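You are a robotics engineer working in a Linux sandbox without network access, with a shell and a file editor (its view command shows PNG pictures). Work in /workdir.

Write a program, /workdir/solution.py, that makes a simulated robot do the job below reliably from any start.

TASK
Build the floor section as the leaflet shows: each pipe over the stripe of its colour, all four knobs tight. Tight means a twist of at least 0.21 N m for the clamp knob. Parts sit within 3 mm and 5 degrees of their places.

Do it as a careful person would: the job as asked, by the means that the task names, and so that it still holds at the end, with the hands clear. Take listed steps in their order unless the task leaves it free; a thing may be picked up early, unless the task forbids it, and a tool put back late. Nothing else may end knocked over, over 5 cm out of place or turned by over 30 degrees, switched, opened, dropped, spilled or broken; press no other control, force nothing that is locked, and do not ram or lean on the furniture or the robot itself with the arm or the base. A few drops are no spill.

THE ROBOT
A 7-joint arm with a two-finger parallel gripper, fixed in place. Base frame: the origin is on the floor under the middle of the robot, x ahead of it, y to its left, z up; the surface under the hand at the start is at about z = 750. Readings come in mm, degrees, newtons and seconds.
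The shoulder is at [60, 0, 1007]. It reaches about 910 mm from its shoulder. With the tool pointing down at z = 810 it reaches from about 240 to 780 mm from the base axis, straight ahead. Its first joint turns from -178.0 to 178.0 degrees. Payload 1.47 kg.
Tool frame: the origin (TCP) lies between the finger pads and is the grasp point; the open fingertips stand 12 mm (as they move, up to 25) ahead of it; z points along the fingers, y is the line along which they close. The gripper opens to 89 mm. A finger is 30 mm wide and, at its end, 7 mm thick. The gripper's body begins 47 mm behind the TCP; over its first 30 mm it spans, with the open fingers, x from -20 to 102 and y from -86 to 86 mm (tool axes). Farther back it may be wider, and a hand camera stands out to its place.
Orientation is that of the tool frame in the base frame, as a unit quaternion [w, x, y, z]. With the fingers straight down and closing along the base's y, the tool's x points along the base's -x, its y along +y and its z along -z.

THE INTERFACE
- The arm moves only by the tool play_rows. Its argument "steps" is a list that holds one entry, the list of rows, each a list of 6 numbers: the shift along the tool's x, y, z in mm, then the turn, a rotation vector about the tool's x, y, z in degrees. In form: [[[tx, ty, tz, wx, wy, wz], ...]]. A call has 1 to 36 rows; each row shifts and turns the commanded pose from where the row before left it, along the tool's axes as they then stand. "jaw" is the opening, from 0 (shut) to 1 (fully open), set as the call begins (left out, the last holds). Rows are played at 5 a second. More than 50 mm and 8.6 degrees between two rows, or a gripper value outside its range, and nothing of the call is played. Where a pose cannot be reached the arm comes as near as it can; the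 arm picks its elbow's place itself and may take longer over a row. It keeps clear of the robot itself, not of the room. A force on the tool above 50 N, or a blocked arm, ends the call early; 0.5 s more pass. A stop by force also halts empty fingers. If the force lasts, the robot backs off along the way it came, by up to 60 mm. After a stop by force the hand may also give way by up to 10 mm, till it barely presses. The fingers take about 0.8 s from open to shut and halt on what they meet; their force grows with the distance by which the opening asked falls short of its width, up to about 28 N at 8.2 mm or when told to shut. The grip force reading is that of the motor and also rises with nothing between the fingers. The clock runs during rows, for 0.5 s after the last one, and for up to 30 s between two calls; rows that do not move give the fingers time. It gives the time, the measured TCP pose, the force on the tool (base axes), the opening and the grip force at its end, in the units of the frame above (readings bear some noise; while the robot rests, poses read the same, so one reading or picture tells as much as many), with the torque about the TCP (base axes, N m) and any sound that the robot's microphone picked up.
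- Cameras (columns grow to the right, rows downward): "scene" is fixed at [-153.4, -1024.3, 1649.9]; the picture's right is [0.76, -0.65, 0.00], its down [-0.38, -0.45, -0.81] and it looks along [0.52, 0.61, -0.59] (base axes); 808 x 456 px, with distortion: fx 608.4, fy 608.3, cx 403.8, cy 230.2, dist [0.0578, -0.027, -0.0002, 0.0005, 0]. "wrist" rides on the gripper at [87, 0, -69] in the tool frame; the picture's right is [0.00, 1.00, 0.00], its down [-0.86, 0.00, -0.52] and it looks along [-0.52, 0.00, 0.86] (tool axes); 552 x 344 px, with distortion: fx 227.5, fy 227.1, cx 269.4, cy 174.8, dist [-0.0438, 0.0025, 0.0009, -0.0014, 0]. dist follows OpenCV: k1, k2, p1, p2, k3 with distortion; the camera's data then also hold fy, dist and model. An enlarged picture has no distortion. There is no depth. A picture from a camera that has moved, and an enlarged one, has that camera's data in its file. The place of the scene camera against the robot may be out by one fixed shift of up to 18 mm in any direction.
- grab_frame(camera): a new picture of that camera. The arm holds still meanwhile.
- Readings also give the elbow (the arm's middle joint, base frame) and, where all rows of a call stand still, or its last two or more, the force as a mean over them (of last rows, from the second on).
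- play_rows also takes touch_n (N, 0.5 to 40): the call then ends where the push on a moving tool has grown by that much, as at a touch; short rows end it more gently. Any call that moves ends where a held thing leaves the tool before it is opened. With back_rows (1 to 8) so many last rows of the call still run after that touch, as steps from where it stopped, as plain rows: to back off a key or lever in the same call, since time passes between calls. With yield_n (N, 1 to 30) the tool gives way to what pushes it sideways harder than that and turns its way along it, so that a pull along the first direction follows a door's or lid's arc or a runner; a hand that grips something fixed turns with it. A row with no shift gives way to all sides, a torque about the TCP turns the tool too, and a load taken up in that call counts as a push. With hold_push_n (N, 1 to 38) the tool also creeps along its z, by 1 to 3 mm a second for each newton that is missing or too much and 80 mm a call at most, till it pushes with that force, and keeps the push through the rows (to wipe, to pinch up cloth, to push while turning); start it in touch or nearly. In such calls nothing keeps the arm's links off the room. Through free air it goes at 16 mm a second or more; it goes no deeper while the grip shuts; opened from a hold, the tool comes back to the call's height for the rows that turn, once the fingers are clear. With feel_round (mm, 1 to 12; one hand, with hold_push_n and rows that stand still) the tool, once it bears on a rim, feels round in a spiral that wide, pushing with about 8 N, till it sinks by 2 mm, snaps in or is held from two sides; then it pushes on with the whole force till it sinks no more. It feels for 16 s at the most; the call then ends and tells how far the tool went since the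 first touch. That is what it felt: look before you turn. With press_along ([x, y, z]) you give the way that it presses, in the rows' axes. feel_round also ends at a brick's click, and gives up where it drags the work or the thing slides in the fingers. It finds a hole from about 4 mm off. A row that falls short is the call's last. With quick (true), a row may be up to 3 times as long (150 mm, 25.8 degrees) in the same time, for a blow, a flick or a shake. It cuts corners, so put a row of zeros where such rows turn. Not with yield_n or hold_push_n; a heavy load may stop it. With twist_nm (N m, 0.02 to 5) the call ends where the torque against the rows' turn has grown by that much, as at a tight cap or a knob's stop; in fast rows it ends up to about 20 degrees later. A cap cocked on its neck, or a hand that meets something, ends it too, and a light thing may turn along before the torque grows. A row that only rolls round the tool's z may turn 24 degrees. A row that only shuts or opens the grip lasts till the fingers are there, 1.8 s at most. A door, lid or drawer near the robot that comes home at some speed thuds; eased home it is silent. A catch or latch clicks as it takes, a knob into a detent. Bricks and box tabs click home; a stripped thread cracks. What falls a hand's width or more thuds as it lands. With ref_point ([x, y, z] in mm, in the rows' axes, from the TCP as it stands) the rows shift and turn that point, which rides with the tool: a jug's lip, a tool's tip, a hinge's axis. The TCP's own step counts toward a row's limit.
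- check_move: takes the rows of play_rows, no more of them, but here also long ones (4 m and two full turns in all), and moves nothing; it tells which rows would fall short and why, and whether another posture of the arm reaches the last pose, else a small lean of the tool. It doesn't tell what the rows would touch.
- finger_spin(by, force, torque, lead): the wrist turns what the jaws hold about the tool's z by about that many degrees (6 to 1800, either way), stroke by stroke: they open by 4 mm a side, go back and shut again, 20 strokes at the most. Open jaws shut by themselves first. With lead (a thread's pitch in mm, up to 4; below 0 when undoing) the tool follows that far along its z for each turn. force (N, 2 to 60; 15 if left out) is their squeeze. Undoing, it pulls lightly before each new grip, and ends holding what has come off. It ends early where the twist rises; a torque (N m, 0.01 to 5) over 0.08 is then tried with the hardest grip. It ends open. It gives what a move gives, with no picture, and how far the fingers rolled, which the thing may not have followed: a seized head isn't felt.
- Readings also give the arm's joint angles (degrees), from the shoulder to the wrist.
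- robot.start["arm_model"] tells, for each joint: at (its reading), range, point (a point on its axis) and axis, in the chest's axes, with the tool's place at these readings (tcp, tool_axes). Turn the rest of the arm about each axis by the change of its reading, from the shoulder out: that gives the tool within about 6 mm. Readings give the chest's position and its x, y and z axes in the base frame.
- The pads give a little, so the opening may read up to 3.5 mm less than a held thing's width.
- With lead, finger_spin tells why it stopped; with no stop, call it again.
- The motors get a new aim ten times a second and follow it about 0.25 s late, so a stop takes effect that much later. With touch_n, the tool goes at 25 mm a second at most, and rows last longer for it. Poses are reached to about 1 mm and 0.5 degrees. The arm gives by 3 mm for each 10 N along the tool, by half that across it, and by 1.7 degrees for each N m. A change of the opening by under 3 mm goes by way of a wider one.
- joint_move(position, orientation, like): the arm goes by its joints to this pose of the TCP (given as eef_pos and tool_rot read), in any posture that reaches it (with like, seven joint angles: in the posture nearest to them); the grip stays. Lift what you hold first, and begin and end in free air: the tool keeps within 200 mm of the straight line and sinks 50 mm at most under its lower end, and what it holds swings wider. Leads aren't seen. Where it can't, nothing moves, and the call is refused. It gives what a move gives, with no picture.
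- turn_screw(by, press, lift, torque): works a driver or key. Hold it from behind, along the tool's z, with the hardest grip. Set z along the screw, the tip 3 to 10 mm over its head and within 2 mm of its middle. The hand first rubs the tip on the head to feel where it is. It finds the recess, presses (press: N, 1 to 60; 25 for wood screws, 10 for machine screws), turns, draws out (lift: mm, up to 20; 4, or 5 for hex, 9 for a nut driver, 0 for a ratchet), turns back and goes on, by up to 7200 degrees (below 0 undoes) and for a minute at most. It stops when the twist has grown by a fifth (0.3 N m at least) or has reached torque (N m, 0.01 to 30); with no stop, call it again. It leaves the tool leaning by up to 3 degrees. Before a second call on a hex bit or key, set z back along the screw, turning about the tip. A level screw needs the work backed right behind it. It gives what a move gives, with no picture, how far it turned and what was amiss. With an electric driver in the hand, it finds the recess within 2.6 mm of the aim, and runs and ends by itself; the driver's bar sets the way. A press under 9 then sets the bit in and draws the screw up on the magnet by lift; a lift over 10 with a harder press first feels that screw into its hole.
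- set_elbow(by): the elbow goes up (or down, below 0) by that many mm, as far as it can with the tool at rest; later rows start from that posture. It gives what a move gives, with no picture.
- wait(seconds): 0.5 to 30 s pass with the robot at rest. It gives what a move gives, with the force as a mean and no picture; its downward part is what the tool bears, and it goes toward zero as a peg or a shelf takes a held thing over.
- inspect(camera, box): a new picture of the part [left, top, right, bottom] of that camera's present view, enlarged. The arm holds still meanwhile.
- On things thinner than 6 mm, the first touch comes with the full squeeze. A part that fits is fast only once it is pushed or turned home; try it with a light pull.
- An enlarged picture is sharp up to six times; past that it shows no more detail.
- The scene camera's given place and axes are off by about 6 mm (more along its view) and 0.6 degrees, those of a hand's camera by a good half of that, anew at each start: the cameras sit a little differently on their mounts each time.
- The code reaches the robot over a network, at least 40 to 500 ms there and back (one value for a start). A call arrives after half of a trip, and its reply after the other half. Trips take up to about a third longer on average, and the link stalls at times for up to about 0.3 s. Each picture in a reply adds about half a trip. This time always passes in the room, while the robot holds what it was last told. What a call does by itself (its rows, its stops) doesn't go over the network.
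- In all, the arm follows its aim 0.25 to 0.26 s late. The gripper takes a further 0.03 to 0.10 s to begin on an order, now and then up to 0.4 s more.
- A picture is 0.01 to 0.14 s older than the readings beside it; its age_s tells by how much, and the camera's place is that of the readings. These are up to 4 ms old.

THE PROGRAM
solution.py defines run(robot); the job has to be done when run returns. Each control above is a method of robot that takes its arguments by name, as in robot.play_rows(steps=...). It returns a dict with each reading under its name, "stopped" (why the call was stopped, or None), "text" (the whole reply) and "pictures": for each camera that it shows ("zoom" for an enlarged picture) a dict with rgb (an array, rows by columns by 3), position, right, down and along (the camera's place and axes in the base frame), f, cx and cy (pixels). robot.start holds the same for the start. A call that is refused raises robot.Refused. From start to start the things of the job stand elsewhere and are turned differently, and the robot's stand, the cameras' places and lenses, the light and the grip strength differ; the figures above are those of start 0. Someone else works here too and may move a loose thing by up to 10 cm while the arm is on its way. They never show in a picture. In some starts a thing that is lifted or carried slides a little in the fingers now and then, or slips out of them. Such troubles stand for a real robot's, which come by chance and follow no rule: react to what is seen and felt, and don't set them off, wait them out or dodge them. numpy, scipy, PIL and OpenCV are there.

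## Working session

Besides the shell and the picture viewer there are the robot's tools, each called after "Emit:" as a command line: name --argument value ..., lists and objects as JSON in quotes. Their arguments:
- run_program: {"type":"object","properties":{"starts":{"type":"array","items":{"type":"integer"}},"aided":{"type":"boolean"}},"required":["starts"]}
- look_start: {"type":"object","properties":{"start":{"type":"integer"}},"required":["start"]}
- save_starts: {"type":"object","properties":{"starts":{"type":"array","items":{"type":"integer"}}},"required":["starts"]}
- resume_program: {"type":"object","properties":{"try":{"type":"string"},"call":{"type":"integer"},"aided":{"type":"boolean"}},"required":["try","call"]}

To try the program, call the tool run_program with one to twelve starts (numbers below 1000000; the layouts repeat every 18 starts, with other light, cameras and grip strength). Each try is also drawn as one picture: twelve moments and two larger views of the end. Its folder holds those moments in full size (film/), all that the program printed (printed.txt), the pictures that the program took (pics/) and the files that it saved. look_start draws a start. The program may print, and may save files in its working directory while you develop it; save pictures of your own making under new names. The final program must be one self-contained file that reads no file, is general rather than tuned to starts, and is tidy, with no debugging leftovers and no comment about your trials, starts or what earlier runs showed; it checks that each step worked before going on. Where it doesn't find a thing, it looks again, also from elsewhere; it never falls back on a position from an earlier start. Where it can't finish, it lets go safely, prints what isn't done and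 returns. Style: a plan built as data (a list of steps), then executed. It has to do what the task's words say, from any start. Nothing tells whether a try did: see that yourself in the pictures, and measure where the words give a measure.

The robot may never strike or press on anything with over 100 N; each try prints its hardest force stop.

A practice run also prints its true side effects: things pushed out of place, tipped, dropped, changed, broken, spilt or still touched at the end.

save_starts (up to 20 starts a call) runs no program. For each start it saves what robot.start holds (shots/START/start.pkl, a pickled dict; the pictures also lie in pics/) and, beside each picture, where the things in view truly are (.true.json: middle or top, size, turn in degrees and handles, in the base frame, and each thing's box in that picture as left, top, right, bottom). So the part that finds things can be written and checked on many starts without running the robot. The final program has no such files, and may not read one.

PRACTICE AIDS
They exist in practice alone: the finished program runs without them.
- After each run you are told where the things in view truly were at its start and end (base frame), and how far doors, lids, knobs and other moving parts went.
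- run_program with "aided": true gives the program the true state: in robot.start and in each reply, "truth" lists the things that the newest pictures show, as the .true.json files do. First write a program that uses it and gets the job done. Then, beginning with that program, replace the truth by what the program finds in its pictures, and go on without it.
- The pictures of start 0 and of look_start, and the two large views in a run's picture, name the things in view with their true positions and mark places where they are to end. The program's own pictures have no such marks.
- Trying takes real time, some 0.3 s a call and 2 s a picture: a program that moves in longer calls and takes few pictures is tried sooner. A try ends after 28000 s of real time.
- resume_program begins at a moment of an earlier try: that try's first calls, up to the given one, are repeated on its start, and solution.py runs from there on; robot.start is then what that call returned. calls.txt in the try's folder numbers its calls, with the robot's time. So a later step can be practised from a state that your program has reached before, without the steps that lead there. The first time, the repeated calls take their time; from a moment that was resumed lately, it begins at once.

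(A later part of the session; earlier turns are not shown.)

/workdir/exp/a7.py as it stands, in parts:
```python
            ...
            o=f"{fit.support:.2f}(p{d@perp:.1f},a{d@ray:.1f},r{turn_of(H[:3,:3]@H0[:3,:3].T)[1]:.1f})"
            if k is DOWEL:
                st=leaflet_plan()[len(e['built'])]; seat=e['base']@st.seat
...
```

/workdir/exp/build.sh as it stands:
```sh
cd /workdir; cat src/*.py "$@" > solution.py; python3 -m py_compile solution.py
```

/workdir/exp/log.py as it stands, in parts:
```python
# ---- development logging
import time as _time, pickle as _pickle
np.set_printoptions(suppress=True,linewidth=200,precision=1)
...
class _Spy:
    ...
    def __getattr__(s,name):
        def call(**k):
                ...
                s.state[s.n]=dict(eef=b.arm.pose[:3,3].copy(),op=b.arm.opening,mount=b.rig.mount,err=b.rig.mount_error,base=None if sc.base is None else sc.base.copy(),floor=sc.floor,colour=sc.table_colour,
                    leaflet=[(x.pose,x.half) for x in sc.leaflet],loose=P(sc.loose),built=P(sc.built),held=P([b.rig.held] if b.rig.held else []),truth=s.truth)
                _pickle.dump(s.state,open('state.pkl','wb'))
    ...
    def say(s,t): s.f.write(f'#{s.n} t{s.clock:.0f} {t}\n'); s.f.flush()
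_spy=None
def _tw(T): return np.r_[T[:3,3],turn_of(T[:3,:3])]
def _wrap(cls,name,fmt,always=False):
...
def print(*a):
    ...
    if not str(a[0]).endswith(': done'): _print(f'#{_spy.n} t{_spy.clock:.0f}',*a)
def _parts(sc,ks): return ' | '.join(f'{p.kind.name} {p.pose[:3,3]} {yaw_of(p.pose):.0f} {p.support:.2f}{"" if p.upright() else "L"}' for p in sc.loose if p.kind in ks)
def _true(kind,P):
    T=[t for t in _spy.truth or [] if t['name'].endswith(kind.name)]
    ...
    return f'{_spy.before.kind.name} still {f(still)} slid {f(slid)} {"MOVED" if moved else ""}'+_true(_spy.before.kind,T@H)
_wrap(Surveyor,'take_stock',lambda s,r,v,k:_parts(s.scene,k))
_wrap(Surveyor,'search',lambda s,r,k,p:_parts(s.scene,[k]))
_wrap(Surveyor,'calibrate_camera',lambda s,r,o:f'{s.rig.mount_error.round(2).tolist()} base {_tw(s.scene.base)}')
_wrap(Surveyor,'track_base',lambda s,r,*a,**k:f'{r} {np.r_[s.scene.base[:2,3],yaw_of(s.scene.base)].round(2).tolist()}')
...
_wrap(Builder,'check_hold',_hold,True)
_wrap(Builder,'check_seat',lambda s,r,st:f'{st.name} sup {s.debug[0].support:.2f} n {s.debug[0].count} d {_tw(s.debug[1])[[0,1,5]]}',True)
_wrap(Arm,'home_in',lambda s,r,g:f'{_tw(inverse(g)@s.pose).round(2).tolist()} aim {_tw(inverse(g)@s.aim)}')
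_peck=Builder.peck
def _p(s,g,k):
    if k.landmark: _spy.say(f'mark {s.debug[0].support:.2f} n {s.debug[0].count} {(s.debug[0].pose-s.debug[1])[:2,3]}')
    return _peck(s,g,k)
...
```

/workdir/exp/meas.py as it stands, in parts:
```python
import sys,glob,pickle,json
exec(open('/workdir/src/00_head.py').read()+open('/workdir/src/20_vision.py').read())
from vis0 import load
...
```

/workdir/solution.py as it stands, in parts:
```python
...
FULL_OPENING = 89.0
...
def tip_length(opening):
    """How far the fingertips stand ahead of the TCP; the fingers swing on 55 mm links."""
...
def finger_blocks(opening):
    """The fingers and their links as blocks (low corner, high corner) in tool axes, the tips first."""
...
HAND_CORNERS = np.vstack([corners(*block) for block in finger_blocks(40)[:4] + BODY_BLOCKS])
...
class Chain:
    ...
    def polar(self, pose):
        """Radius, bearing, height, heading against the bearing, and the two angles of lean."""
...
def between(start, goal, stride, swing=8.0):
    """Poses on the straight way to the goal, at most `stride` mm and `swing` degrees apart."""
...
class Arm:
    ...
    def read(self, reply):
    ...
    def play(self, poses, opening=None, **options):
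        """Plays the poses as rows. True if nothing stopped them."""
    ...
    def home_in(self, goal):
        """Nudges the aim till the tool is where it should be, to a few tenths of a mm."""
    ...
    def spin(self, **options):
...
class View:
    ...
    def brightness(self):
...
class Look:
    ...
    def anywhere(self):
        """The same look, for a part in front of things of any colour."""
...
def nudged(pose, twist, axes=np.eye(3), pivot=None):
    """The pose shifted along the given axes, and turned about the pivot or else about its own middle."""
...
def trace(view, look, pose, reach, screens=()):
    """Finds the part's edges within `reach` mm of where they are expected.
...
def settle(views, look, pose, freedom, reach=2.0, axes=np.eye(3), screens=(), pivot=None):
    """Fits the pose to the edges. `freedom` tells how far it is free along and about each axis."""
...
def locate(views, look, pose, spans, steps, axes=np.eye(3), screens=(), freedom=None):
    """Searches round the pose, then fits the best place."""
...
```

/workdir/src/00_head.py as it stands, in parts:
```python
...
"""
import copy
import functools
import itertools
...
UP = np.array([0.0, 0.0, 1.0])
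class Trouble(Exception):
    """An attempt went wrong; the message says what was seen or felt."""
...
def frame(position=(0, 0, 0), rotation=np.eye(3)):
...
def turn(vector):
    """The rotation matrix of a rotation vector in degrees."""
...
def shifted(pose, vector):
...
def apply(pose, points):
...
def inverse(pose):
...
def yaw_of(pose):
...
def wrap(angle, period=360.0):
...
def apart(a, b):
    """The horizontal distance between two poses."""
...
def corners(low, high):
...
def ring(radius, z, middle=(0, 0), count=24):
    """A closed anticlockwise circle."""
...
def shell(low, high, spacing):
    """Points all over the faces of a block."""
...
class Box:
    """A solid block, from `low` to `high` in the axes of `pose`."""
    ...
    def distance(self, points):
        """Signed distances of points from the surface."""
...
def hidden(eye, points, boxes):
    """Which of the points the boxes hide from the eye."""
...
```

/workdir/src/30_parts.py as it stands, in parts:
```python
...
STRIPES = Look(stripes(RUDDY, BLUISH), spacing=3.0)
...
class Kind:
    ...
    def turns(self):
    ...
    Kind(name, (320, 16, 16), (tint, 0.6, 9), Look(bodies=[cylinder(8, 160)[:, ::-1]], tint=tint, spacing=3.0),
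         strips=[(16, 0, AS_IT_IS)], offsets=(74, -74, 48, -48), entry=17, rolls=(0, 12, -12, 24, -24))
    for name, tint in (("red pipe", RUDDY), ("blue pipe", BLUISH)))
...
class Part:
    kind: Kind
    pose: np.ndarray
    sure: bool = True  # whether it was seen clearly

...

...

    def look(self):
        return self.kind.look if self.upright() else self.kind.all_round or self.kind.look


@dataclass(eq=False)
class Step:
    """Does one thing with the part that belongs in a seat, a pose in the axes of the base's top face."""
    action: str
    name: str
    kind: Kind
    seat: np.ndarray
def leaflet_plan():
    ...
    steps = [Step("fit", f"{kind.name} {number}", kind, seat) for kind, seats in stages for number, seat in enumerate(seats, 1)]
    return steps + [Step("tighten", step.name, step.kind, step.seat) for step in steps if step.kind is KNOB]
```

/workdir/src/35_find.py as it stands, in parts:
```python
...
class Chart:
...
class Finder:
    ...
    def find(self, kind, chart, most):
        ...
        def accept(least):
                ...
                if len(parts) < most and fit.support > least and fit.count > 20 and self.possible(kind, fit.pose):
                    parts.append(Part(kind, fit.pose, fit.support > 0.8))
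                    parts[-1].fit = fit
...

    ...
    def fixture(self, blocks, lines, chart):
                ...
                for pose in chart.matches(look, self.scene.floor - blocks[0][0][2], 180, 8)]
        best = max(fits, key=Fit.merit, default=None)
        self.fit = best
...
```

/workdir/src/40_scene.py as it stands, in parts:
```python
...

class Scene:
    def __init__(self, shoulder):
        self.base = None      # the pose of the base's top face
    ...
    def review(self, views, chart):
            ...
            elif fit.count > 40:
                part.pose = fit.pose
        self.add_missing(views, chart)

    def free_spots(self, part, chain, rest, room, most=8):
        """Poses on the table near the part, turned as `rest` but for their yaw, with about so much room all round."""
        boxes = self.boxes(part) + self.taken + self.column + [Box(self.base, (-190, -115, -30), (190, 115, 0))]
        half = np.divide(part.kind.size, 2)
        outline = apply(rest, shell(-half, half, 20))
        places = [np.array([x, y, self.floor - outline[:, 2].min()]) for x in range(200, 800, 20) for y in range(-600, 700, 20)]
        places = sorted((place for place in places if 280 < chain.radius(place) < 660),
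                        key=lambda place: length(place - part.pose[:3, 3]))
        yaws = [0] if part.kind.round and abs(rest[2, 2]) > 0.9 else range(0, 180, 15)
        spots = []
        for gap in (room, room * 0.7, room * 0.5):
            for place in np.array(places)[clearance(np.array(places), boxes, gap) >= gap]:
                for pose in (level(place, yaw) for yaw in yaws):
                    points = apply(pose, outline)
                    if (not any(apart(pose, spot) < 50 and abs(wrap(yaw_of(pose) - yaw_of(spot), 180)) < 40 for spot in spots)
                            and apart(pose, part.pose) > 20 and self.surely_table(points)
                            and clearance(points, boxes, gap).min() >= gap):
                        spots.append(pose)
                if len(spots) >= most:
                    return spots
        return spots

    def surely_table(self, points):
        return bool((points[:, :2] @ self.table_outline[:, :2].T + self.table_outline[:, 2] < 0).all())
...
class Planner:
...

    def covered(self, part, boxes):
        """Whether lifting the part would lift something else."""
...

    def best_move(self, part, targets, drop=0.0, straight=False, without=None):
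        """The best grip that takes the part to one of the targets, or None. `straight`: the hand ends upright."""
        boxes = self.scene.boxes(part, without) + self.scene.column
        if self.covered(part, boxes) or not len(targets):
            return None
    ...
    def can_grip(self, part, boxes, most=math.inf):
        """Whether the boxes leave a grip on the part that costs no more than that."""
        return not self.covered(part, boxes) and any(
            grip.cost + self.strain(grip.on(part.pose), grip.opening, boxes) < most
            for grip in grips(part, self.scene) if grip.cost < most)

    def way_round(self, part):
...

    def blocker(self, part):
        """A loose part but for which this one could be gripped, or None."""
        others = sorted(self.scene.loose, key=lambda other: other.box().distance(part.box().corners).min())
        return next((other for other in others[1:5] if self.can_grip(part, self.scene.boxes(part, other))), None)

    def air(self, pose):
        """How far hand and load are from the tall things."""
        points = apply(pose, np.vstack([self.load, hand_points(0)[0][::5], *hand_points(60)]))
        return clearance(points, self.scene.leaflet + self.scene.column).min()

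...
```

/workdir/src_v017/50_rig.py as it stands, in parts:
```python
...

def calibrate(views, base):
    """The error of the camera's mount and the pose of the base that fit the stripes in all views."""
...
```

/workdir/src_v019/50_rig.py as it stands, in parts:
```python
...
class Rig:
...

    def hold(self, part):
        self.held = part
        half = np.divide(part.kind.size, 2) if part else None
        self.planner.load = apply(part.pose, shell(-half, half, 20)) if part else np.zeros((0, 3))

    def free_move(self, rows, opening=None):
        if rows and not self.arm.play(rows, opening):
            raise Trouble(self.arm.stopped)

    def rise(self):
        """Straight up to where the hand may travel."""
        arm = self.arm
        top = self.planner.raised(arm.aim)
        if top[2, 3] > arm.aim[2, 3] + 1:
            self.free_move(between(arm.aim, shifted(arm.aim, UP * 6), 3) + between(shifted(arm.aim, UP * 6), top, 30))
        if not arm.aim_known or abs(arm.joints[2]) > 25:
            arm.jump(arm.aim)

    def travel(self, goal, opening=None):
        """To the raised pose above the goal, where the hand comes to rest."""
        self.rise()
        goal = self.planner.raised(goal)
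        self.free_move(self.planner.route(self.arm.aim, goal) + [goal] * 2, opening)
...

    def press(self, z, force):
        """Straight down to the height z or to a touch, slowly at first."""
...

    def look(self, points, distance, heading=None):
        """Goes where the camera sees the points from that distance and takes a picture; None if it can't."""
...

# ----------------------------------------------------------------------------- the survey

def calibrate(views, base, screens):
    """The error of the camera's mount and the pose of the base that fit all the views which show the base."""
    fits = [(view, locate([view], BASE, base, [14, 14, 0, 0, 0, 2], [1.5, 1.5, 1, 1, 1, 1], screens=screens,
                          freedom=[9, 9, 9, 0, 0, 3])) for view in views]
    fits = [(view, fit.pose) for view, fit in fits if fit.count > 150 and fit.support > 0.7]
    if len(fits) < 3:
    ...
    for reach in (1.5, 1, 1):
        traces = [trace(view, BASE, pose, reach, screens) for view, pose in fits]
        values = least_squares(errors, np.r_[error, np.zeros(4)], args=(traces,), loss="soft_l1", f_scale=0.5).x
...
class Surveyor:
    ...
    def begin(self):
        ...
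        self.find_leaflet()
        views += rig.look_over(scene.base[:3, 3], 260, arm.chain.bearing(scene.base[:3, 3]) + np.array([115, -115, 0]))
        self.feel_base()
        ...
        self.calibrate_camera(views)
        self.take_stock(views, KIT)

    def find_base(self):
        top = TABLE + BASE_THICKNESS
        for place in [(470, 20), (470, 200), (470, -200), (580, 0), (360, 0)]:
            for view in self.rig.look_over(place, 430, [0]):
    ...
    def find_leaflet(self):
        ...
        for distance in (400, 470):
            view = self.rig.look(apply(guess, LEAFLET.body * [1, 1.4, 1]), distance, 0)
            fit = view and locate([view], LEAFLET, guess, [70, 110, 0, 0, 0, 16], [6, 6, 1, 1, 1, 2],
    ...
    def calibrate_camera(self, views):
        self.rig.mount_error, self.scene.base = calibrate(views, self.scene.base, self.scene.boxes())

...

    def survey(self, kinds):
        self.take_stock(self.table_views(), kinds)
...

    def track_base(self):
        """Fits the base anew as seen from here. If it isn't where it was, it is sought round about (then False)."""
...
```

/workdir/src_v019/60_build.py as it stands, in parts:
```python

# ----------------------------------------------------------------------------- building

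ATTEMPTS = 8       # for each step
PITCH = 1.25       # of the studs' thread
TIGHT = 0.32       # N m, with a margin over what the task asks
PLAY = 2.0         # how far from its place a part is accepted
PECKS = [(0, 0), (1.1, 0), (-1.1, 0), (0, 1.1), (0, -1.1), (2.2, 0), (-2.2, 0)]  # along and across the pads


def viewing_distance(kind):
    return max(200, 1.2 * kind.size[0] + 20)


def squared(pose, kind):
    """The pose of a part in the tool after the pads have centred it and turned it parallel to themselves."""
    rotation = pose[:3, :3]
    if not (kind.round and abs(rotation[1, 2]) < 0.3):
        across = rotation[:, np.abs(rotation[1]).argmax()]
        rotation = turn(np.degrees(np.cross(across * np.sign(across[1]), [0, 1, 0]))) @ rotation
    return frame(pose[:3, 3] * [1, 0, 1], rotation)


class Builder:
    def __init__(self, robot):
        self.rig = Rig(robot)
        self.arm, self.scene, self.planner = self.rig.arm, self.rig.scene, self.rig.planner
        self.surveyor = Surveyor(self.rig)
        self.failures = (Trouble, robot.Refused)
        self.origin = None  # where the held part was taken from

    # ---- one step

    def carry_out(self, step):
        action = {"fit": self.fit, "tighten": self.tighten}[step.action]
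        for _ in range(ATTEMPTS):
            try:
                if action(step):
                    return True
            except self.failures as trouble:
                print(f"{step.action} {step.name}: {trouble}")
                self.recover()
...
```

```bash
cd /workdir && python3 - <<'E'
def sub(path,old,new,count=1):
    s=open(path).read(); assert old in s,(path,old); open(path,'w').write(s.replace(old,new,count))
def cut(path,a,b,new):
    s=open(path).read(); i=s.index(a); j=s.index(b,i) if b else len(s); open(path,'w').write(s[:i]+new+s[j:])
sub('src/00_head.py','import copy\n','import collections\nimport copy\n')
P='src/30_parts.py'
sub(P,"offsets=(74, -74, 48, -48)","offsets=(74, -74, 48, -48, 140, -140)")
sub(P,'''    def look(self):
        return self.kind.look if self.upright() else self.kind.all_round or self.kind.look
''','''    def look(self):
        return self.kind.look if self.upright() else self.kind.all_round or self.kind.look

    def lies_under(self, box):
        half, rising = np.multiply(self.kind.size, 0.38), np.abs(self.pose[2, :3]).argmax()
        low, high = -half, half.copy()
        low[rising] = high[rising] = self.kind.size[rising] / 2 * np.sign(self.pose[2, rising])
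        top = apply(self.pose, shell(low, high, 8))
        return min(box.distance(top + UP * rise).min() for rise in range(0, 60, 10)) < -1.5
''')
sub(P,'''    kind: Kind
    seat: np.ndarray
''','''    kind: Kind = None
    seat: np.ndarray = None
''')
sub(P,'''    return steps + [Step("tighten", step.name, step.kind, step.seat) for step in steps if step.kind is KNOB]''',
'''    steps += [Step("tighten", step.name, step.kind, step.seat) for step in steps if step.kind is KNOB]
    return steps + [Step("inspect", "the section")]''')
sub('src/35_find.py',"Part(kind, fit.pose, fit.support > 0.8))","Part(kind, fit.pose, fit.support > 0.8 and fit.pose[2, 2] > 0.995))")

P='src/40_scene.py'
sub(P,'''                part.pose = fit.pose
        self.add_missing(views, chart)
''','''                part.pose = fit.pose
        self.add_missing(views, chart)
        if chart.covers(self.base) and not any(map(self.missing, KIT)):
            self.review_built(views)
            self.add_missing(views, chart)

    def review_built(self, views):
        """Pipes and guards can be knocked out of their seats; those count as loose again, and so do the guards on such a pipe."""
        for step in [step for step in self.built if step.kind in (RED_PIPE, BLUE_PIPE, GUARD)]:
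            part = self.built.pop(step)
            fit = self.seat_fit(step, views)
            if fit.count < 100 or (fit.support > 0.45 and self.in_place(step, fit.pose, 1.5 * PLAY)):
                self.built[step] = part
        if any(map(self.missing, (RED_PIPE, BLUE_PIPE))):
            self.loose += [Part(GUARD, self.base @ self.built.pop(step).pose) for step in list(self.built) if step.kind is GUARD]

    def seat_fit(self, step, views, *without):
        swing, stride = {KNOB: (30, 4), DOWEL: (0, 1)}.get(step.kind, (3, 1))
        return locate(views, step.kind.look.anywhere(), self.base @ step.seat, [6, 6, 0, 0, 0, swing], [0.75, 0.75, 1, 1, 1, stride],
                      screens=self.boxes(*without))

    def in_place(self, step, pose, play):
        seat = self.base @ step.seat
        askew = 0 if step.kind.round else abs(wrap(yaw_of(pose) - yaw_of(seat), 180))
        return apart(pose, seat) < play and askew < 1.5 * play and abs(pose[2, 3] - seat[2, 3]) < 3 and pose[2, 2] > 0.995
''')
sub(P,'''class Scene:
''','''PLAY = 2.0  # how far from its place a part is accepted


class Scene:
''')
cut(P,"    def covered(","    def best_move(",'''    def cover(self, part, without=None):
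        """A part that would be lifted along with this one, or None."""
        scene = self.scene
        bars = [Part(bar.kind, scene.base @ bar.pose) for bar in scene.built.values() if bar.kind.size[0] >= 300]
        return next((other for other in scene.loose + bars if other not in (part, without) and part.lies_under(other.box())), None)

''')
sub(P,"if self.covered(part, boxes) or not len(targets):","if self.cover(part, without) or not len(targets):")
sub(P,'''        return not self.covered(part, boxes) and any(
            grip.cost + self.strain(grip.on(part.pose), grip.opening, boxes) < most
            for grip in grips(part, self.scene) if grip.cost < most)
''','''        return any(grip.cost + self.strain(grip.on(part.pose), grip.opening, boxes) < most
                   for grip in grips(part, self.scene) if grip.cost < most)
''')
cut(P,"    def blocker(","    def air(",'''    def blocker(self, part):
        """A loose part that lies on this one, or but for which it could be gripped; or None."""
        scene = self.scene
        if self.cover(part) in scene.loose:
            return self.cover(part)
        others = sorted(scene.loose, key=lambda other: other.box().distance(part.box().corners).min())
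        return next((other for other in others[:5] if other is not part and self.can_grip(part, scene.boxes(part, other))), None)

''')

P='src/50_rig.py'
cut(P,"    def hold(self, part):","    def rise(",'''    def hold(self, part):
        self.held = part
        half = np.divide(part.kind.size, 2) if part else None
        self.planner.load = apply(part.pose, shell(-half, half, 20)) if part else np.zeros((0, 3))

    def free_move(self, rows, opening=None):
        if rows and not self.arm.play(rows, opening):
            raise Trouble(self.arm.stopped)
        if self.held and self.arm.opening < 3:
            raise Trouble("the fingers are empty")

''')
cut(P,"        arm = self.arm\n        top = self.planner.raised","        if not arm.aim_known",'''        arm = self.arm
        if self.planner.raised(arm.aim)[2, 3] > arm.aim[2, 3] + 1:
            way = UP if self.held else way_out(arm.aim)
            loose, clear = shifted(arm.aim, way * 6), shifted(arm.aim, way * 20)
            self.free_move(between(arm.aim, loose, 3) + [clear] + between(clear, self.planner.raised(clear), 30))
''')
cut(P,"        arm = self.arm\n        if arm.aim[2, 3] > goal[2, 3] + guarded","    def press(",'''        arm = self.arm
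        gate = shifted(goal, way_out(goal) * np.clip(arm.aim[2, 3] - goal[2, 3], 0, min(guarded, 20)))
        above = frame([*gate[:2, 3], min(arm.aim[2, 3], goal[2, 3] + guarded)], goal[:3, :3])
        if arm.aim[2, 3] > above[2, 3] + 1:
            self.free_move(between(arm.aim, above, 25))
        rows = [pose for a, b in ((arm.aim, above), (above, gate), (gate, goal)) for pose in between(a, b, 4, 1)]
        if not arm.play(rows, touch_n=force) and "row's line" not in arm.text:
            raise Trouble(arm.stopped)
        return arm.pose[2, 3] - goal[2, 3] if arm.stopped else 0.0

''')
cut(P,"    def look(self, points","# ----------------------------------------------------------------------------- the survey",'''    def look(self, points, distance, heading=None, aslant=0):
        """Goes where the camera sees the points from that distance and takes a picture; None if it can't."""
        middle = (points.min(axis=0) + points.max(axis=0)) / 2
        heading = self.arm.chain.bearing(middle) if heading is None else heading
        pose = self.planner.viewpoint(middle, distance, heading, aslant)
        if pose is None:
            return None
        self.travel(pose)
        return self.shoot(points)

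    def look_over(self, place, distance, headings, aslant=0):
        """Wide views round a place, from these sides."""
        views, patch = [], ring(distance * 0.44, np.clip(place[2], self.scene.floor + 15, self.scene.floor + 60), place[:2])
        for heading in headings:
            try:
                views.append(self.look(patch, distance, heading, aslant))
            except Trouble as trouble:
                print(f"a view is left out: {trouble}")
        return [view for view in views if view]

    def look_round(self, place, distance):
        """Views of a place from straight above and from four sides."""
        bearing, side = self.arm.chain.bearing(place), 1 if self.arm.chain.polar(self.arm.aim)[3] < 0 else -1
        views = self.look_over(place, distance, bearing - side * np.array([140, 55]), 22)
        views += self.look_over(place, distance, [bearing])
        return views + self.look_over(place, distance, bearing + side * np.array([55, 140]), 22)


''')
sub(P,'''# ----------------------------------------------------------------------------- the survey

''','''# ----------------------------------------------------------------------------- the survey

def viewing_distance(kind):
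    return max(200, 1.2 * kind.size[0] + 20)


''')
sub(P,"self.take_stock(views, KIT)","self.take_stock(views)")
sub(P,"views += rig.look_over(scene.base[:3, 3], 260, arm.chain.bearing(scene.base[:3, 3]) + np.array([115, -115, 0]))",
      "views += rig.look_over(scene.base[:3, 3] - 11 * UP, 260, arm.chain.bearing(scene.base[:3, 3]) + np.array([115, -115, 0]))")
cut(P,"        for place in [(470, 20)","                best = max(fits",'''        for place in np.array([(470, 20, top), (470, 200, top), (470, -200, top), (580, 0, top), (360, 0, top)]):
            for view in self.rig.look_over(place, 430, [0]):
                fits = [locate([view], STRIPES, pose, [5, 5, 0, 0, 0, 2], [1] * 6, freedom=[9, 9, 9, 0, 0, 3])
                        for pose in Chart([view], place[:2] - 260, place[:2] + 260).matches(STRIPES, top, 360, 5)]
''')
sub(P,"LEAFLET.body *","LEAFLET.bodies[0] *")
sub(P,"calibrate(views, self.scene.base, self.scene.boxes())","calibrate(views, self.scene.base)")
sub(P,"def calibrate(views, base, screens):","def calibrate(views, base):")
sub(P,''', screens=screens,
                          freedom=[9, 9, 9, 0, 0, 3])) for view in views]''',''', freedom=[9, 9, 9, 0, 0, 3]))
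            for view in views]''')
sub(P,"trace(view, BASE, pose, reach, screens)","trace(view, BASE, pose, reach)")
cut(P,"    def survey(self, kinds):","    def track_base(",'''    def table_chart(self, views, screens):
        middle = self.scene.base[1, 3]
        return Chart(views, (150, middle - 660), (880, middle + 680), screens)

    def take_stock(self, views):
        scene = self.scene
        chart = self.table_chart(views, scene.leaflet)
        colours = np.concatenate([view.colour(chart.cells(scene.floor)[::5, ::5]).reshape(-1, 3) for view in views])
        scene.table_colour = np.nanmedian(colours - colours.mean(axis=1, keepdims=True), axis=0)
        scene.add_missing(views, chart, [RED_PIPE, BLUE_PIPE])
        for blocks, lines in FIXTURES:
            scene.fixtures += Finder(views, scene).fixture(blocks, lines, self.table_chart(views, scene.boxes()))
        scene.add_missing(views, chart)
        self.confirm()
        scene.table_outline = ConvexHull(np.vstack([box.corners[:, :2] for box in scene.boxes()[len(scene.leaflet):]])).equations

    def look_again(self, place, distance):
        views = self.rig.look_round(place, distance)
        self.scene.review(views, Chart(views, place[:2] - 0.75 * distance, place[:2] + 0.75 * distance, self.scene.leaflet))

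    def confirm(self):
        """Finds anew, from closer by, the parts that have fallen over or were not seen clearly."""
        scene = self.scene
        for _ in range(6):
            part = next((part for part in scene.loose if not part.sure), None)
            if part is None:
                return
            scene.loose.remove(part)
            self.look_again(part.pose[:3, 3], min(viewing_distance(part.kind) + 20, 350))
            found = [other for other in scene.of_kind(part.kind) if apart(other.pose, part.pose) < 60]
            for other in found:
                other.sure = True
            scene.refuted += [] if found else [part]

    def search(self, place, distance=330):
        """Looks at all that lies round a place."""
        self.look_again(place, distance)
        self.confirm()

    def hunt(self, kind):
        """Looks for a part of that kind round the base and then all over the table."""
        scene = self.scene
        for x in (-90, 90):
            self.search(apply(scene.base, [x, 0, 0]), 280)
            if scene.of_kind(kind):
                return
        views = self.table_views()
        scene.review(views, self.table_chart(views, scene.leaflet))
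        self.confirm()

''')

open('src/60_build.py','w').write('''

# ----------------------------------------------------------------------------- building

ATTEMPTS = 12      # for each step
PITCH = 1.25       # of the studs' thread
TIGHT = 0.32       # N m, with a margin over what the task asks
PECKS = [(0, 0), (1.1, 0), (-1.1, 0), (0, 1.1), (0, -1.1), (2.2, 0), (-2.2, 0)]  # along and across the pads
SLIDES = [(0, 0), (3, 0), (6, 0), (0, 4), (0, -4), (3, 4), (3, -4), (0, 9), (0, -9)]  # of a part in the fingers: down, round


def squared(pose, kind):
    """The pose of a part in the tool after the pads have centred it and turned it parallel to themselves."""
    rotation = pose[:3, :3]
    if not (kind.round and abs(rotation[1, 2]) < 0.3):
        across = rotation[:, np.abs(rotation[1]).argmax()]
        rotation = turn(np.degrees(np.cross(across * np.sign(across[1]), [0, 1, 0]))) @ rotation
    return frame(pose[:3, 3] * [1, 0, 1], rotation)


class Builder:
    """Carries out a plan. Each action of a step is a method, which raises Trouble where it goes wrong."""

    def __init__(self, robot):
        self.rig = Rig(robot)
        self.arm, self.scene, self.planner = self.rig.arm, self.rig.scene, self.rig.planner
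        self.surveyor = Surveyor(self.rig)
        self.failures = (Trouble, robot.Refused)
        self.passed = set()  # the steps done that seat no part
        self.origin = None   # the pose that the held part was taken from

    def undone(self, plan):
        return [step for step in plan if step not in self.scene.built and step not in self.passed]

    def execute(self, plan):
        """Works at the first step that is not done, for as long as there is one and it has attempts left."""
        attempts = collections.Counter()
        while self.undone(plan) and attempts[step := self.undone(plan)[0]] < ATTEMPTS:
            attempts[step] += 1
            try:
                getattr(self, step.action)(step)
            except self.failures as trouble:
                print(f"{step.action} {step.name}: {trouble}")
                self.recover(step)
            if step not in self.undone(plan):
                print(f"{step.action} {step.name}: done")

    # ---- choosing a part

    def fit(self, step):
        """Seats a part for the step, or else makes one move that must come before that."""
        scene, kind = self.scene, step.kind
        if not scene.of_kind(kind):
            self.surveyor.hunt(kind)
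        parts = sorted(scene.of_kind(kind), key=lambda part: apart(part.pose, scene.base))
        if not parts:
            raise Trouble("no such part is to be seen")
        for part in parts:
            if scene.in_place(step, part.pose, PLAY):
                scene.loose.remove(part)
                return self.check_seat(step)
        if self.make_room(step):
            return None
        near = Box(scene.base, (-170, -115, -30), (170, 115, 200))
        parts = [part for part in parts if near.distance(part.pose[:3, 3]) < 0] or parts
        seats, moves = [scene.base @ step.seat @ turn_by for turn_by in kind.turns()], []
        for part in parts:
            moves += filter(None, [self.planner.best_move(part, seats, kind.drop, kind is KNOB)])
            if moves and moves[-1].cost < 4:
                break
        return self.seat(step, min(moves, key=lambda move: move.cost)) if moves else self.shift(parts)

    def make_room(self, step):
        """Moves aside a part that would be hemmed in once this step is done. True if there was one."""
        scene, planner = self.scene, self.planner
        coming = step.kind.box(scene.base @ step.seat)
        for part in scene.loose:
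            if (part.kind is not step.kind and coming.distance(part.box().corners).min() < 200
                    and not planner.can_grip(part, scene.section() + [coming], 6) and planner.can_grip(part, scene.section(), 6)):
                move = planner.way_round(part)
                if move:
                    self.move_aside(move)
                    return True
        return False

    def shift(self, parts):
        """Sets one of the parts, or else one that is in their way, down on a free spot."""
        for part in itertools.chain(parts, filter(None, map(self.planner.blocker, parts))):
            move = self.planner.way_round(part)
            if move:
                return self.move_aside(move)
        self.doubt(parts[0], "the hand can't get at the part")

    def doubt(self, part, reason):
        """Gives up what is known of the part, looks for it anew and ends the attempt."""
        self.scene.loose.remove(part)
        self.scene.refuted.append(part)
        self.surveyor.search(part.pose[:3, 3])
        raise Trouble(reason)

    def move_aside(self, move):
        self.check_bare(move.part, move.target)
        self.take(move)
        self.set_down(move.target)

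    def check_bare(self, part, spot):
        half = np.divide(part.kind.size, 2) + 10
        patch = apply(spot, shell(-half, half, 4)) * [1, 1, 0] + UP * self.scene.floor
        view = self.rig.look(patch, 1.3 * viewing_distance(part.kind))
        if view:
            patch = patch[~hidden(view.eye, patch, self.scene.boxes())]
            if len(patch) and table_like(view.colour(patch) - view.brightness() - self.scene.table_colour) > 0.97:
                return
        self.scene.taken.append(part.kind.box(spot))
        raise Trouble("the spot chosen for a new grip is not bare")

    # ---- taking and letting go

    def aim_at(self, move):
        """The tool's pose for the grip, after a fresh look at the part; None if it isn't seen there."""
        part, pose = move.part, move.grip.on(move.part.pose)
        view = self.rig.look(part.box(8).corners, viewing_distance(part.kind), yaw_of(pose))
        if view is None:
            return pose
        fit = Finder([view], self.scene, part).refit(part)
        self.debug = fit
        if fit.count < 12:
            return pose
        if fit.support < 0.5:
            return None
        if part.kind.round and abs(part.pose[2, 2]) > 0.9:
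            fit.pose[:3, :3] = part.pose[:3, :3]
        part.pose = fit.pose
        return move.grip.on(part.pose)

    def take(self, move):
        rig, arm, scene = self.rig, self.arm, self.scene
        part, grip, kind = move.part, move.grip, move.part.kind
        pose = self.aim_at(move)
        if pose is None:
            self.doubt(part, "the part is not where it was seen before")
        rig.travel(pose, grip.opening)
        short = rig.lower(pose, max(kind.depth + 20, scene.floor + 95 - pose[2, 3]))
        if short > 3:
            scene.missed.append(pose)
            self.doubt(part, f"the hand touched something {short:.0f} mm above the grip")
        arm.grip(0)
        if abs(arm.opening - grip.width) > 3.5:
            scene.missed.append(pose)
            closed_at = arm.opening
            arm.grip(grip.opening)
            self.doubt(part, f"the fingers closed to {closed_at:.0f} mm, not to {grip.width:.0f}")
        scene.loose.remove(part)
        self.origin = part.pose
        rig.hold(Part(kind, squared(inverse(arm.pose) @ part.pose, kind)))
        rig.rise()

    def check_hold(self, beside=np.zeros((0, 3))):
        """Sees how the part sits in the fingers now. Gives the view, which also shows the points `beside`."""
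        rig, held, kind = self.rig, self.rig.held, self.rig.held.kind
        points = apply(self.arm.pose, np.clip(held.box(8).corners, [-45, -60, -60], [105, 60, 60]))
        view = rig.shoot(np.vstack([points, beside]), bare=False)
        fingers = [Box(view.tool, np.subtract(low, 1), np.add(high, 1)) for low, high in finger_blocks(self.arm.opening)]
        pose, axes = view.tool @ held.pose, view.tool[:3, :3]
        pads = apply(view.tool, [0, 0, tip_length(self.arm.opening) - kind.depth / 2])
        fits = [settle([view], kind.look.anywhere(), shifted(nudged(pose, np.eye(6)[4] * angle, axes, pads), -UP * sag),
                       [0.1, 0.2, 3, 0, 2, 0], 1.5, axes, fingers, pads) for sag, angle in SLIDES]
        fit = max(fits, key=lambda fit: fit.support + 0.12 * (fit is fits[0]))
        self.debug = (fits[0], fit, fit is not fits[0])
        if fit.support < 0.45:
            raise Trouble("the part is not to be made out in the fingers")
        rig.hold(Part(kind, inverse(view.tool) @ fit.pose))
        return view

    def let_go(self):
        self.arm.grip(min(self.arm.opening + 1 + RELEASE, FULL_OPENING))
        self.rig.hold(None)
        self.rig.rise()

    def set_down(self, spot):
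        """Puts the held part down at the spot. Unless it stands upright there, it is looked at anew."""
        rig, held = self.rig, self.rig.held
        goal = spot @ inverse(held.pose)
        rig.travel(goal)
        short = rig.lower(shifted(goal, -3 * UP), 40, 2)
        placed = frame([*(self.arm.pose @ held.pose)[:2, 3], spot[2, 3]], spot[:3, :3])
        self.scene.loose.append(Part(held.kind, placed, spot[2, 2] > 0.995 and short < 8))
        self.let_go()
        self.surveyor.confirm()

    def recover(self, step=None):
        """Gets the hand free and clear after a failed attempt, and looks for a part that it has lost."""
        rig, arm, lately = self.rig, self.arm, self.arm.lately
        for remedy in (self.put_back, self.put_down_here):
            try:
                if rig.held:
                    arm.play([arm.aim] * 3)
                if rig.held and arm.opening < 3:
                    self.find_lost(step, lately @ rig.held.pose)
                elif rig.held:
                    remedy()
                return rig.rise()
            except self.failures as trouble:
                print(f"while getting clear: {trouble}")
                lately = arm.lately
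        return None

    def put_back(self):
        self.scene.missed.append(self.origin @ inverse(self.rig.held.pose))
        self.set_down(self.origin)

    def put_down_here(self):
        held = self.rig.held
        below = self.arm.aim[2, 3] - apply(self.arm.aim, np.vstack([self.planner.load, HAND_CORNERS]))[:, 2].min()
        self.rig.press(self.scene.floor + below, 2)
        self.scene.loose.append(Part(held.kind, self.arm.pose @ held.pose, False))
        self.let_go()
        self.surveyor.confirm()

    def find_lost(self, step, pose):
        """Looks for the part that left the fingers at about that pose: in its seat, under the pose, where it was taken."""
        kind = self.rig.held.kind
        self.rig.hold(None)
        lost = self.scene.missing(kind)
        if step and step.kind is kind and kind is not KNOB and apart(pose, self.scene.base @ step.seat) < 15:
            return self.check_seat(step)
        for place in (pose[:3, 3] * [1, 1, 0], self.origin[:3, 3]):
            if self.scene.missing(kind) >= lost:
                self.surveyor.search(place)
        return None

    # ---- seating

    def seat(self, step, move):
        variant = inverse(self.scene.base) @ move.target
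        self.take(move)
        self.insert(step, variant)
        if step.kind is not KNOB:
            self.let_go()
            self.check_seat(step)
        elif self.screw_down():
            self.scene.built[step] = Part(KNOB, step.seat)
        else:
            self.surveyor.search((self.scene.base @ step.seat)[:3, 3], 220)
            raise Trouble("the knob does not take on its thread")

    def insert(self, step, variant):
        """Brings the held part over its seat and down into it."""
        rig, arm, scene, kind = self.rig, self.arm, self.scene, step.kind
        for _ in range(3):
            rig.travel(scene.base @ variant @ inverse(rig.held.pose))
            if not self.surveyor.track_base():
                continue
            seat, target = scene.base @ step.seat, scene.base @ variant
            view = self.check_hold()
            if kind is DOWEL:
                hover = shifted(target @ inverse(rig.held.pose), UP * (kind.entry + 20))
                rig.free_move(between(arm.aim, hover, 25) + [hover] * 2)
                view = self.check_hold(apply(seat, ring(12, 0)))
                hole = locate([view], HOLE, seat, [3, 3, 0, 0, 0, 0], [0.5] * 6, screens=[kind.box(view.tool @ rig.held.pose)])
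                self.debug = (hole, seat)
                if hole.support > 0.6 and hole.count > 12:
                    target = shifted(target, hole.pose[:3, 3] - seat[:3, 3])
            if self.peck(target @ inverse(rig.held.pose), kind):
                return
        raise Trouble("it does not go in")

    def peck(self, goal, kind):
        """Presses the held part down at the goal and, where it is blocked, a little to each side. True once it is in."""
        rig, arm = self.rig, self.arm
        hover, axes = shifted(goal, UP * (kind.entry + 4)), turn([0, 0, yaw_of(goal)])
        if rig.lower(hover, 12) > 2:
            return False
        for offset in PECKS:
            spot = shifted(hover, axes @ [*offset, 0])
            if any(offset):
                rig.free_move(between(arm.aim, frame([*arm.aim[:2, 3], hover[2, 3]], arm.aim[:3, :3]), 5))
            arm.home_in(spot)
            rig.press(goal[2, 3] + (kind is KNOB) * 5 - 2, 7)
            gap = arm.pose[2, 3] - goal[2, 3]
            if kind is not KNOB and 1.5 < gap < kind.entry - 1:
                rig.press(goal[2, 3] - 2, 9)
                gap = arm.pose[2, 3] - goal[2, 3]
            self.note(f"peck {offset} gap {gap:.1f}")
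            if gap <= max(kind.drop + 1.3, 6):
                return True
        return False

    def note(self, text):
        pass

    def check_seat(self, step):
        """Looks at the part in the step's seat. If it is out of place it counts as loose again."""
        scene, kind = self.scene, step.kind
        part = Part(kind, scene.base @ step.seat)
        scene.loose.append(part)
        for heading in yaw_of(self.arm.aim) + np.array([0, 90, -90]):
            view = self.rig.look(part.box(8).corners, viewing_distance(kind), heading)
            self.surveyor.track_base()
            fit = scene.seat_fit(step, [view] if view else [], part)
            if fit.support >= 0.6:
                break
        self.debug = (fit, inverse(scene.base @ step.seat) @ fit.pose)
        if fit.support < 0.6:
            self.doubt(part, "the part is not to be seen in its place")
        part.pose = fit.pose
        if not scene.in_place(step, fit.pose, PLAY * (2 if kind in (DOWEL, JOIST, BATTEN, KNOB) else 1)):
            raise Trouble(f"the part sits {apart(fit.pose, scene.base @ step.seat):.1f} mm from its place")
        scene.loose.remove(part)
        scene.built[step] = Part(kind, step.seat if kind.round else inverse(scene.base) @ fit.pose)

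    # ---- the knobs and the last look

    def screw_down(self):
        """Spins the knob under the hand till it is tight. True if the twist rose to the torque."""
        self.rig.hold(None)
        for _ in range(5):
            self.arm.spin(by=1440, lead=PITCH, torque=TIGHT)
            tight = "torque asked for" in self.arm.text
            if tight:
                break
        self.rig.rise()
        return tight

    def tighten(self, step):
        """Tries a knob again, now that the whole section has settled under all four."""
        rig, scene = self.rig, self.scene
        fitted = next(other for other in scene.built if other.name == step.name)
        knob = scene.built.pop(fitted)
        try:
            part = Part(KNOB, scene.base @ knob.pose)
            move = self.planner.best_move(part, [part.pose], straight=True)
            pose = move and self.aim_at(move)
        finally:
            scene.built[fitted] = knob
        if pose is None:
            self.surveyor.track_base()
            raise Trouble("the knob is not to be seen or reached")
        rig.travel(pose, move.grip.opening)
        if rig.lower(pose, 20) > 3:
            scene.missed.append(pose)
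            raise Trouble("the hand touched something above the knob")
        self.arm.home_in(pose)
        self.arm.grip(0)
        if not self.screw_down():
            raise Trouble("the twist does not rise")
        self.passed.add(step)

    def inspect(self, step):
        """Looks the whole section over. What is out of its seat becomes a step to do again."""
        seated = len(self.scene.built)
        self.surveyor.search(self.scene.base[:3, 3] + 60 * UP)
        if len(self.scene.built) == seated:
            self.passed.add(step)


def run(robot):
    builder, plan = Builder(robot), leaflet_plan()
    try:
        builder.surveyor.begin()
        builder.execute(plan)
        builder.recover()
        builder.arm.move(shifted(builder.arm.aim, 40 * UP))
    except builder.failures as trouble:
        print(trouble)
    undone = ", ".join(f"{step.action} {step.name}" for step in builder.undone(plan))
    print(f"Not done: {undone}" if undone else "The floor section is built.")
''')

P='exp/log.py'
sub(P,"built=P(sc.built)","built=P(sc.built.values()),fixtures=[(x.pose,x.half) for x in sc.fixtures],taken=[(x.pose,x.half) for x in sc.taken],missed=list(sc.missed),outline=sc.table_outline")
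cut(P,"def _parts(","def _true(",'''def _parts(ps): return ' | '.join(f'{p.kind.name} {p.pose[:3,3]} y{yaw_of(p.pose):.0f} t{math.degrees(math.acos(np.clip(p.pose[2,2],-1,1))):.0f} {p.fit.support if hasattr(p,"fit") else -1:.2f}'+_true(p.kind,p.pose) for p in ps)
_rev=Scene.review
def _review(s,views,chart):
    before=list(s.loose); built=set(s.built); t=_time.process_time(); _rev(s,views,chart)
    _spy.say(f'review {len(views)} views at {np.add(chart.low,chart.high)/2} r{(chart.high[0]-chart.low[0])/2:.0f} {_time.process_time()-t:.0f}s GONE {[(p.kind.name,p.pose[:3,3].round().tolist()) for p in before if p not in s.loose]} UNBUILT {[x.name for x in built-set(s.built)]} NEW {_parts([p for p in s.loose if p not in before])} MISSING {[k.name for k in KIT if s.missing(k)]}')
Scene.review=_review
''')
sub(P,"lambda s,r,v,k:_parts(s.scene,k))","lambda s,r,v:f'fixtures {len(s.scene.fixtures)} '+re.sub(' TRUE[^|]*',' ',_parts(s.scene.loose)))")
sub(P,"import time as _time,","import re, time as _time,")
sub(P,"_wrap(Surveyor,'search',lambda s,r,k,p:_parts(s.scene,[k]))\n","_wrap(Builder,'aim_at',lambda s,r,m:f'{m.part.kind.name} sup {s.debug.support:.2f} n {s.debug.count}',True)\n_wrap(Scene,'seat_fit',lambda s,r,st,v,*a:f'{st.name} views {len(v)} sup {r.support:.2f} n {r.count} d {_tw(inverse(s.base@st.seat)@r.pose)[[0,1,5]]}')\n_sd=Builder.set_down\ndef _s2(s,spot): _spy.say(f'set_down at {_tw(spot)} tool {s.arm.chain.polar(spot@inverse(s.rig.held.pose))}'); _sd(s,spot)\nBuilder.set_down=_s2\n")
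sub(P,"_wrap(Builder,'check_seat',lambda s,r,st:f'{st.name} sup {s.debug[0].support:.2f} n {s.debug[0].count} d {_tw(s.debug[1])[[0,1,5]]}',True)\n","")
sub(P,"if k.landmark:","if k is DOWEL:")
sub('src/60_build.py',"        self.debug = (fit, inverse(scene.base @ step.seat) @ fit.pose)\n","")
E
cat > exp/short.py <<'E'

_plan2=leaflet_plan
def leaflet_plan(): return _plan2()[3:5]+_plan2()[-1:]
E
sh exp/build.sh exp/log.py exp/short.py; python3 -m pyflakes solution.py 2>/dev/null | head; grep -n "50 N\|force" runs/019_start30/log.txt | head -5; grep -n -B12 -A3 "guard 1:" runs/019_start30/log.txt | cut -c1-260 | head -60
```

```text
411:   #378 t693 play_rows 10 {'touch_n': 7} [531.0, 192.2, 861.5] F[-0.6, -0.1, -1.1] op44.0 g28.2 ['stopped in row 10: the force on the tool passed its limit at 50 N (the readings are from after the stop); the commanded pose is now the measured one']
412:#378 t693 PRINT fit guard 1: stopped in row 10: the force on the tool passed its limit at 50 N (the readings are from after the stop); the commanded pose is now the measured one
400-   #370 t680 play_rows 1 {} [529.2, 192.4, 879.7] F[0.1, 0.2, -0.1] op44.0 g27.9 
401-   #371 t681 play_rows 1 {} [530.7, 192.3, 879.5] F[-0.3, 0.7, 0.0] op44.0 g27.0 
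402-#371 t681 home_in [0.83, -0.08, 0.26, 0.34, -0.04, 0.21] aim [ 0.3  0.2 -0.1  0.2  0.   0.1]
403-   #372 t684 play_rows 11 {'touch_n': 7} [530.6, 192.5, 866.0] F[-0.3, -0.2, 0.4] op44.0 g28.0 ['stopped in row 11: TOUCH']
404-   #373 t686 play_rows 6 {'touch_n': 9} [530.7, 193.1, 865.7] F[-0.2, -0.8, 0.8] op44.0 g28.0 ['stopped in row 6: TOUCH']
405-#373 t686 peck (-1.1, 0) gap 6.9
406-   #374 t687 play_rows 3 {} [530.6, 193.1, 880.0] F[0.0, -0.9, -0.6] op44.0 g27.5 
407-   #375 t688 play_rows 1 {} [530.4, 192.9, 880.2] F[-0.4, -0.3, -0.9] op44.0 g28.0 
408-   #376 t689 play_rows 1 {} [531.4, 193.6, 879.8] F[-0.2, 0.9, -0.4] op44.0 g27.5 
409-   #377 t690 play_rows 1 {} [530.4, 192.8, 879.5] F[-0.4, 0.1, -1.2] op44.0 g27.7 
410-#377 t690 home_in [-0.62, 0.56, 0.26, 0.23, 0.08, -0.02] aim [ 0.   0.9  0.7 -0.2  0.1  0.1]
411-   #378 t693 play_rows 10 {'touch_n': 7} [531.0, 192.2, 861.5] F[-0.6, -0.1, -1.1] op44.0 g28.2 ['stopped in row 10: the force on the tool passed its limit at 50 N (the readings are from after the stop); the commanded pose is now the measured one']
412:#378 t693 PRINT fit guard 1: stopped in row 10: the force on the tool passed its limit at 50 N (the readings are from after the stop); the commanded pose is now the measured one
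413-   #379 t694 play_rows 3 {} [531.1, 192.2, 861.5] F[-0.7, -2.0, -0.2] op44.0 g27.5 
414-   #380 t696 play_rows 5 {} [532.3, 191.2, 927.5] F[0.0, -0.3, -0.7] op44.0 g27.8 
415-   #381 t697 joint_move  {} [531.2, 192.0, 927.9] F[0.1, -0.1, -0.6] op44.0 g28.1 
--
432-   #398 t729 play_rows 2 {} [532.6, 192.2, 890.6] F[0.2, 0.6, -0.7] op44.1 g27.7 
433-   #399 t730 play_rows 4 {'touch_n': 4.0} [531.5, 191.2, 878.5] F[-0.5, 1.0, -0.5] op44.1 g27.0 
434-#399 t730 home_in [0.01, 0.28, 0.54, -0.14, 0.01, -0.06] aim [0. 0. 0. 0. 0. 0.]
435-   #400 t734 play_rows 11 {'touch_n': 7} [532.9, 192.0, 861.5] F[-0.3, 0.9, -0.3] op44.1 g27.6 ['stopped in row 11: TOUCH']
436-   #401 t736 play_rows 5 {'touch_n': 9} [533.1, 192.0, 861.5] F[0.5, 0.4, 7.5] op44.1 g27.7 
437-#401 t736 peck (0, 0) gap 3.5
438-   #402 t737 play_rows 1 {'jaw': 0.5617977528089888} [533.0, 192.0, 861.5] F[-0.5, 0.6, -0.1] op49.7 g0.1 
439-   #403 t739 play_rows 4 {} [533.2, 192.5, 915.0] F[0.1, 0.8, -0.1] op49.7 g0.0 
440-   #404 t740 joint_move  {} [531.6, 191.7, 916.7] F[0.5, 0.4, 0.0] op49.7 g0.0 
441-   #405 t742 play_rows 5 {} [457.2, 201.5, 941.6] F[-0.6, -0.3, -0.6] op49.7 g0.1 
442-#407 t742 track_base True [496.03, 70.04, -96.59]
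443-#407 t742 check_seat guard 1 sup 0.98 n 82 d [ 1.3  0.5 -0.1]
444:#407 t742 PRINT fit guard 1: done
445-   #408 t748 play_rows 22 {} [693.2, -358.6, 880.0] F[0.4, 0.3, 0.1] op49.7 g0.0 
446-   #410 t750 play_rows 4 {'jaw': 0.651685393258427} [681.6, -335.7, 858.5] F[-0.3, 0.6, -1.0] op57.9 g0.2 
447-   #411 t751 play_rows 1 {} [682.2, -334.8, 845.4] F[0.0, -0.6, 0.2] op57.9 g0.0 
```

```bash
cd /workdir && sed -i "s/and \"row's line\" not in arm.text:/and \"force on the tool\" not in arm.stopped:/" src/50_rig.py && grep -n "force on the tool" src/50_rig.py | cut -c1-150; grep -h -o "stopped in row [0-9]*: [^']*'" runs/019*/log.txt | sed 's/row [0-9]*//' | sort | uniq -c; sh exp/build.sh exp/log.py exp/short.py
```

```text
54:        if not arm.play(rows, touch_n=force) and "force on the tool" not in arm.stopped:
63:        if not arm.play(between(arm.aim, slow, 1.5) + between(slow, end, 3), touch_n=force) and "force on the tool" not in arm.stopped:
    308 stopped in : TOUCH'
      1 stopped in : the force on the tool passed its limit at 50 N (the readings are from after the stop); the commanded pose is now the measured one'
      5 stopped in : the held thing left the tool; the commanded pose is now the measured one'
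```

Emit:
run_program --starts '[18]' --aided true

```text
start 18: the program crashed; ended at 139 s after 68 calls; force stops 0; side effects: none; picture: runs/020_start18/film.png
truly, at the start (base frame, mm): floor section base middle [568.0, -47.0, 808.0], turned -85.0 degrees; fluted dowel middle [420.0, 187.0, 770.0], turned 3.0 degrees; fluted dowel middle [442.0, 423.0, 770.0], turned -107.0 degrees; fluted dowel middle [760.0, 332.0, 770.0], turned -59.0 degrees; fluted dowel middle [492.0, 447.0, 770.0], turned 45.0 degrees; fluted dowel middle [474.0, 250.0, 770.0], turned 153.0 degrees; fluted dowel middle [555.0, 413.0, 770.0], turned -50.0 degrees; notched joist middle [542.0, 167.0, 781.0], turned -86.0 degrees; pipe guard middle [486.0, -413.0, 759.0], turned -95.0 degrees; notched joist middle [643.0, 257.0, 781.0], turned 78.0 degrees; pipe guard middle [647.0, -545.0, 759.0], turned 123.0 degrees; notched joist middle [615.0, 341.0, 781.0], turned -92.0 degrees; pipe guard middle [468.0, -507.0, 759.0], turned 6.0 degrees; red pipe middle [350.0, -45.0, 766.0], turned -90.0 degrees; blue pipe middle [396.0, -45.0, 766.0], turned -90.0 degrees; floor batten middle [516.0, -256.0, 759.0], turned -4.0 degrees
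truly, at the end (base frame, mm): floor section base middle [568.0, -47.0, 808.0], turned -85.0 degrees; fluted dowel middle [420.0, 187.0, 770.0], turned 3.0 degrees; fluted dowel middle [442.0, 423.0, 770.0], turned -107.0 degrees; fluted dowel middle [760.0, 332.0, 770.0], turned -59.0 degrees; fluted dowel middle [492.0, 447.0, 770.0], turned 45.0 degrees; fluted dowel middle [474.0, 250.0, 770.0], turned 153.0 degrees; fluted dowel middle [555.0, 413.0, 770.0], turned -50.0 degrees; notched joist middle [542.0, 167.0, 781.0], turned -86.0 degrees; pipe guard middle [486.0, -413.0, 759.0], turned -95.0 degrees; notched joist middle [643.0, 257.0, 781.0], turned 78.0 degrees; pipe guard middle [647.0, -545.0, 759.0], turned 123.0 degrees; notched joist middle [615.0, 341.0, 781.0], turned -92.0 degrees; pipe guard middle [468.0, -507.0, 759.0], turned 6.0 degrees; red pipe middle [350.0, -45.0, 766.0], turned -90.0 degrees; blue pipe middle [396.0, -45.0, 766.0], turned -90.0 degrees; floor batten middle [516.0, -256.0, 759.0], turned -4.0 degrees
~~~~~~~~~~^^^^^^^
  File "solution.py", line 2091, in new
    r=old(self,*a,**k); ok=True
  File "solution.py", line 1637, in take_stock
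    self.confirm()
    ~~~~~~~~~~~~^^
  File "solution.py", line 1652, in confirm
    self.look_again(part.pose[:3, 3], min(viewing_distance(part.kind) + 20, 350))
    ~~~~~~~~~~~~~~~^^^^^^^^^^^^^^^^^^^^^^^^^^^^^^^^^^^^^^^^^^^^^^^^^^^^^^^^^^^^^^
  File "solution.py", line 1642, in look_again
    self.scene.review(views, Chart(views, place[:2] - 0.75 * distance, place[:2] + 0.75 * distance, self.scene.leaflet))
    ~~~~~~~~~~~~~~~~~^^^^^^^^^^^^^^^^^^^^^^^^^^^^^^^^^^^^^^^^^^^^^^^^^^^^^^^^^^^^^^^^^^^^^^^^^^^^^^^^^^^^^^^^^^^^^^^^^^^
  File "solution.py", line 2106, in _review
    before=list(s.loose); built=set(s.built); t=_time.process_time(); _rev(s,views,chart)
                                                                      ~~~~^^^^^^^^^^^^^^^
  File "solution.py", line 1155, in review
    self.add_missing(views, chart)
    ~~~~~~~~~~~~~~~~^^^^^^^^^^^^^^
  File "solution.py", line 1141, in add_missing
    self.loose += Finder(views, self).find(kind, chart, self.missing(kind))
                  ~~~~~~~~~~~~~~~~~~~~~~~~^^^^^^^^^^^^^^^^^^^^^^^^^^^^^^^^^
  File "solution.py", line 1060, in find
    for rough in self.rough_fits(kind, chart):
                 ~~~~~~~~~~~~~~~^^^^^^^^^^^^^
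  File "solution.py", line 994, in rough_fits
    yield self.flat_fits(kind, chart, strip, z)
          ~~~~~~~~~~~~~~^^^^^^^^^^^^^^^^^^^^^^^
  File "solution.py", line 949, in flat_fits
    return [self.slid(kind, pose @ frame([0, 0, -height]) @ turn_up, size / 8) for pose in poses
            ~~~~~~~~~^^^^^^^^^^^^^^^^^^^^^^^^^^^^^^^^^^^^^^^^^^^^^^^^^^^^^^^^^
  File "solution.py", line 940, in slid
    return locate(self.near(pose[:3, 3]), kind.all_round or kind.look, pose, spans, [2] * 6, pose[:3, :3], self.screens,
                  [3, 3, 3, 6, 3, 3])
  File "solution.py", line 590, in locate
    return settle(views, look, nudged(pose, best, axes), spans if freedom is None else freedom,
                  max(1.5, 1.5 * width), axes, screens)
  File "solution.py", line 575, in settle
    now = errors(amounts, traces)
  File "solution.py", line 570, in errors
    return np.concatenate([misfit(view, moved, traced) / give for view, traced, give in zip(views, traces, slack)])
           ~~~~~~~~~~~~~~^^^^^^^^^^^^^^^^^^^^^^^^^^^^^^^^^^^^^^^^^^^^^^^^^^^^^^^^^^^^^^^^^^^^^^^^^^^^^^^^^^^^^^^^^^
ValueError: need at least one array to concatenate
```

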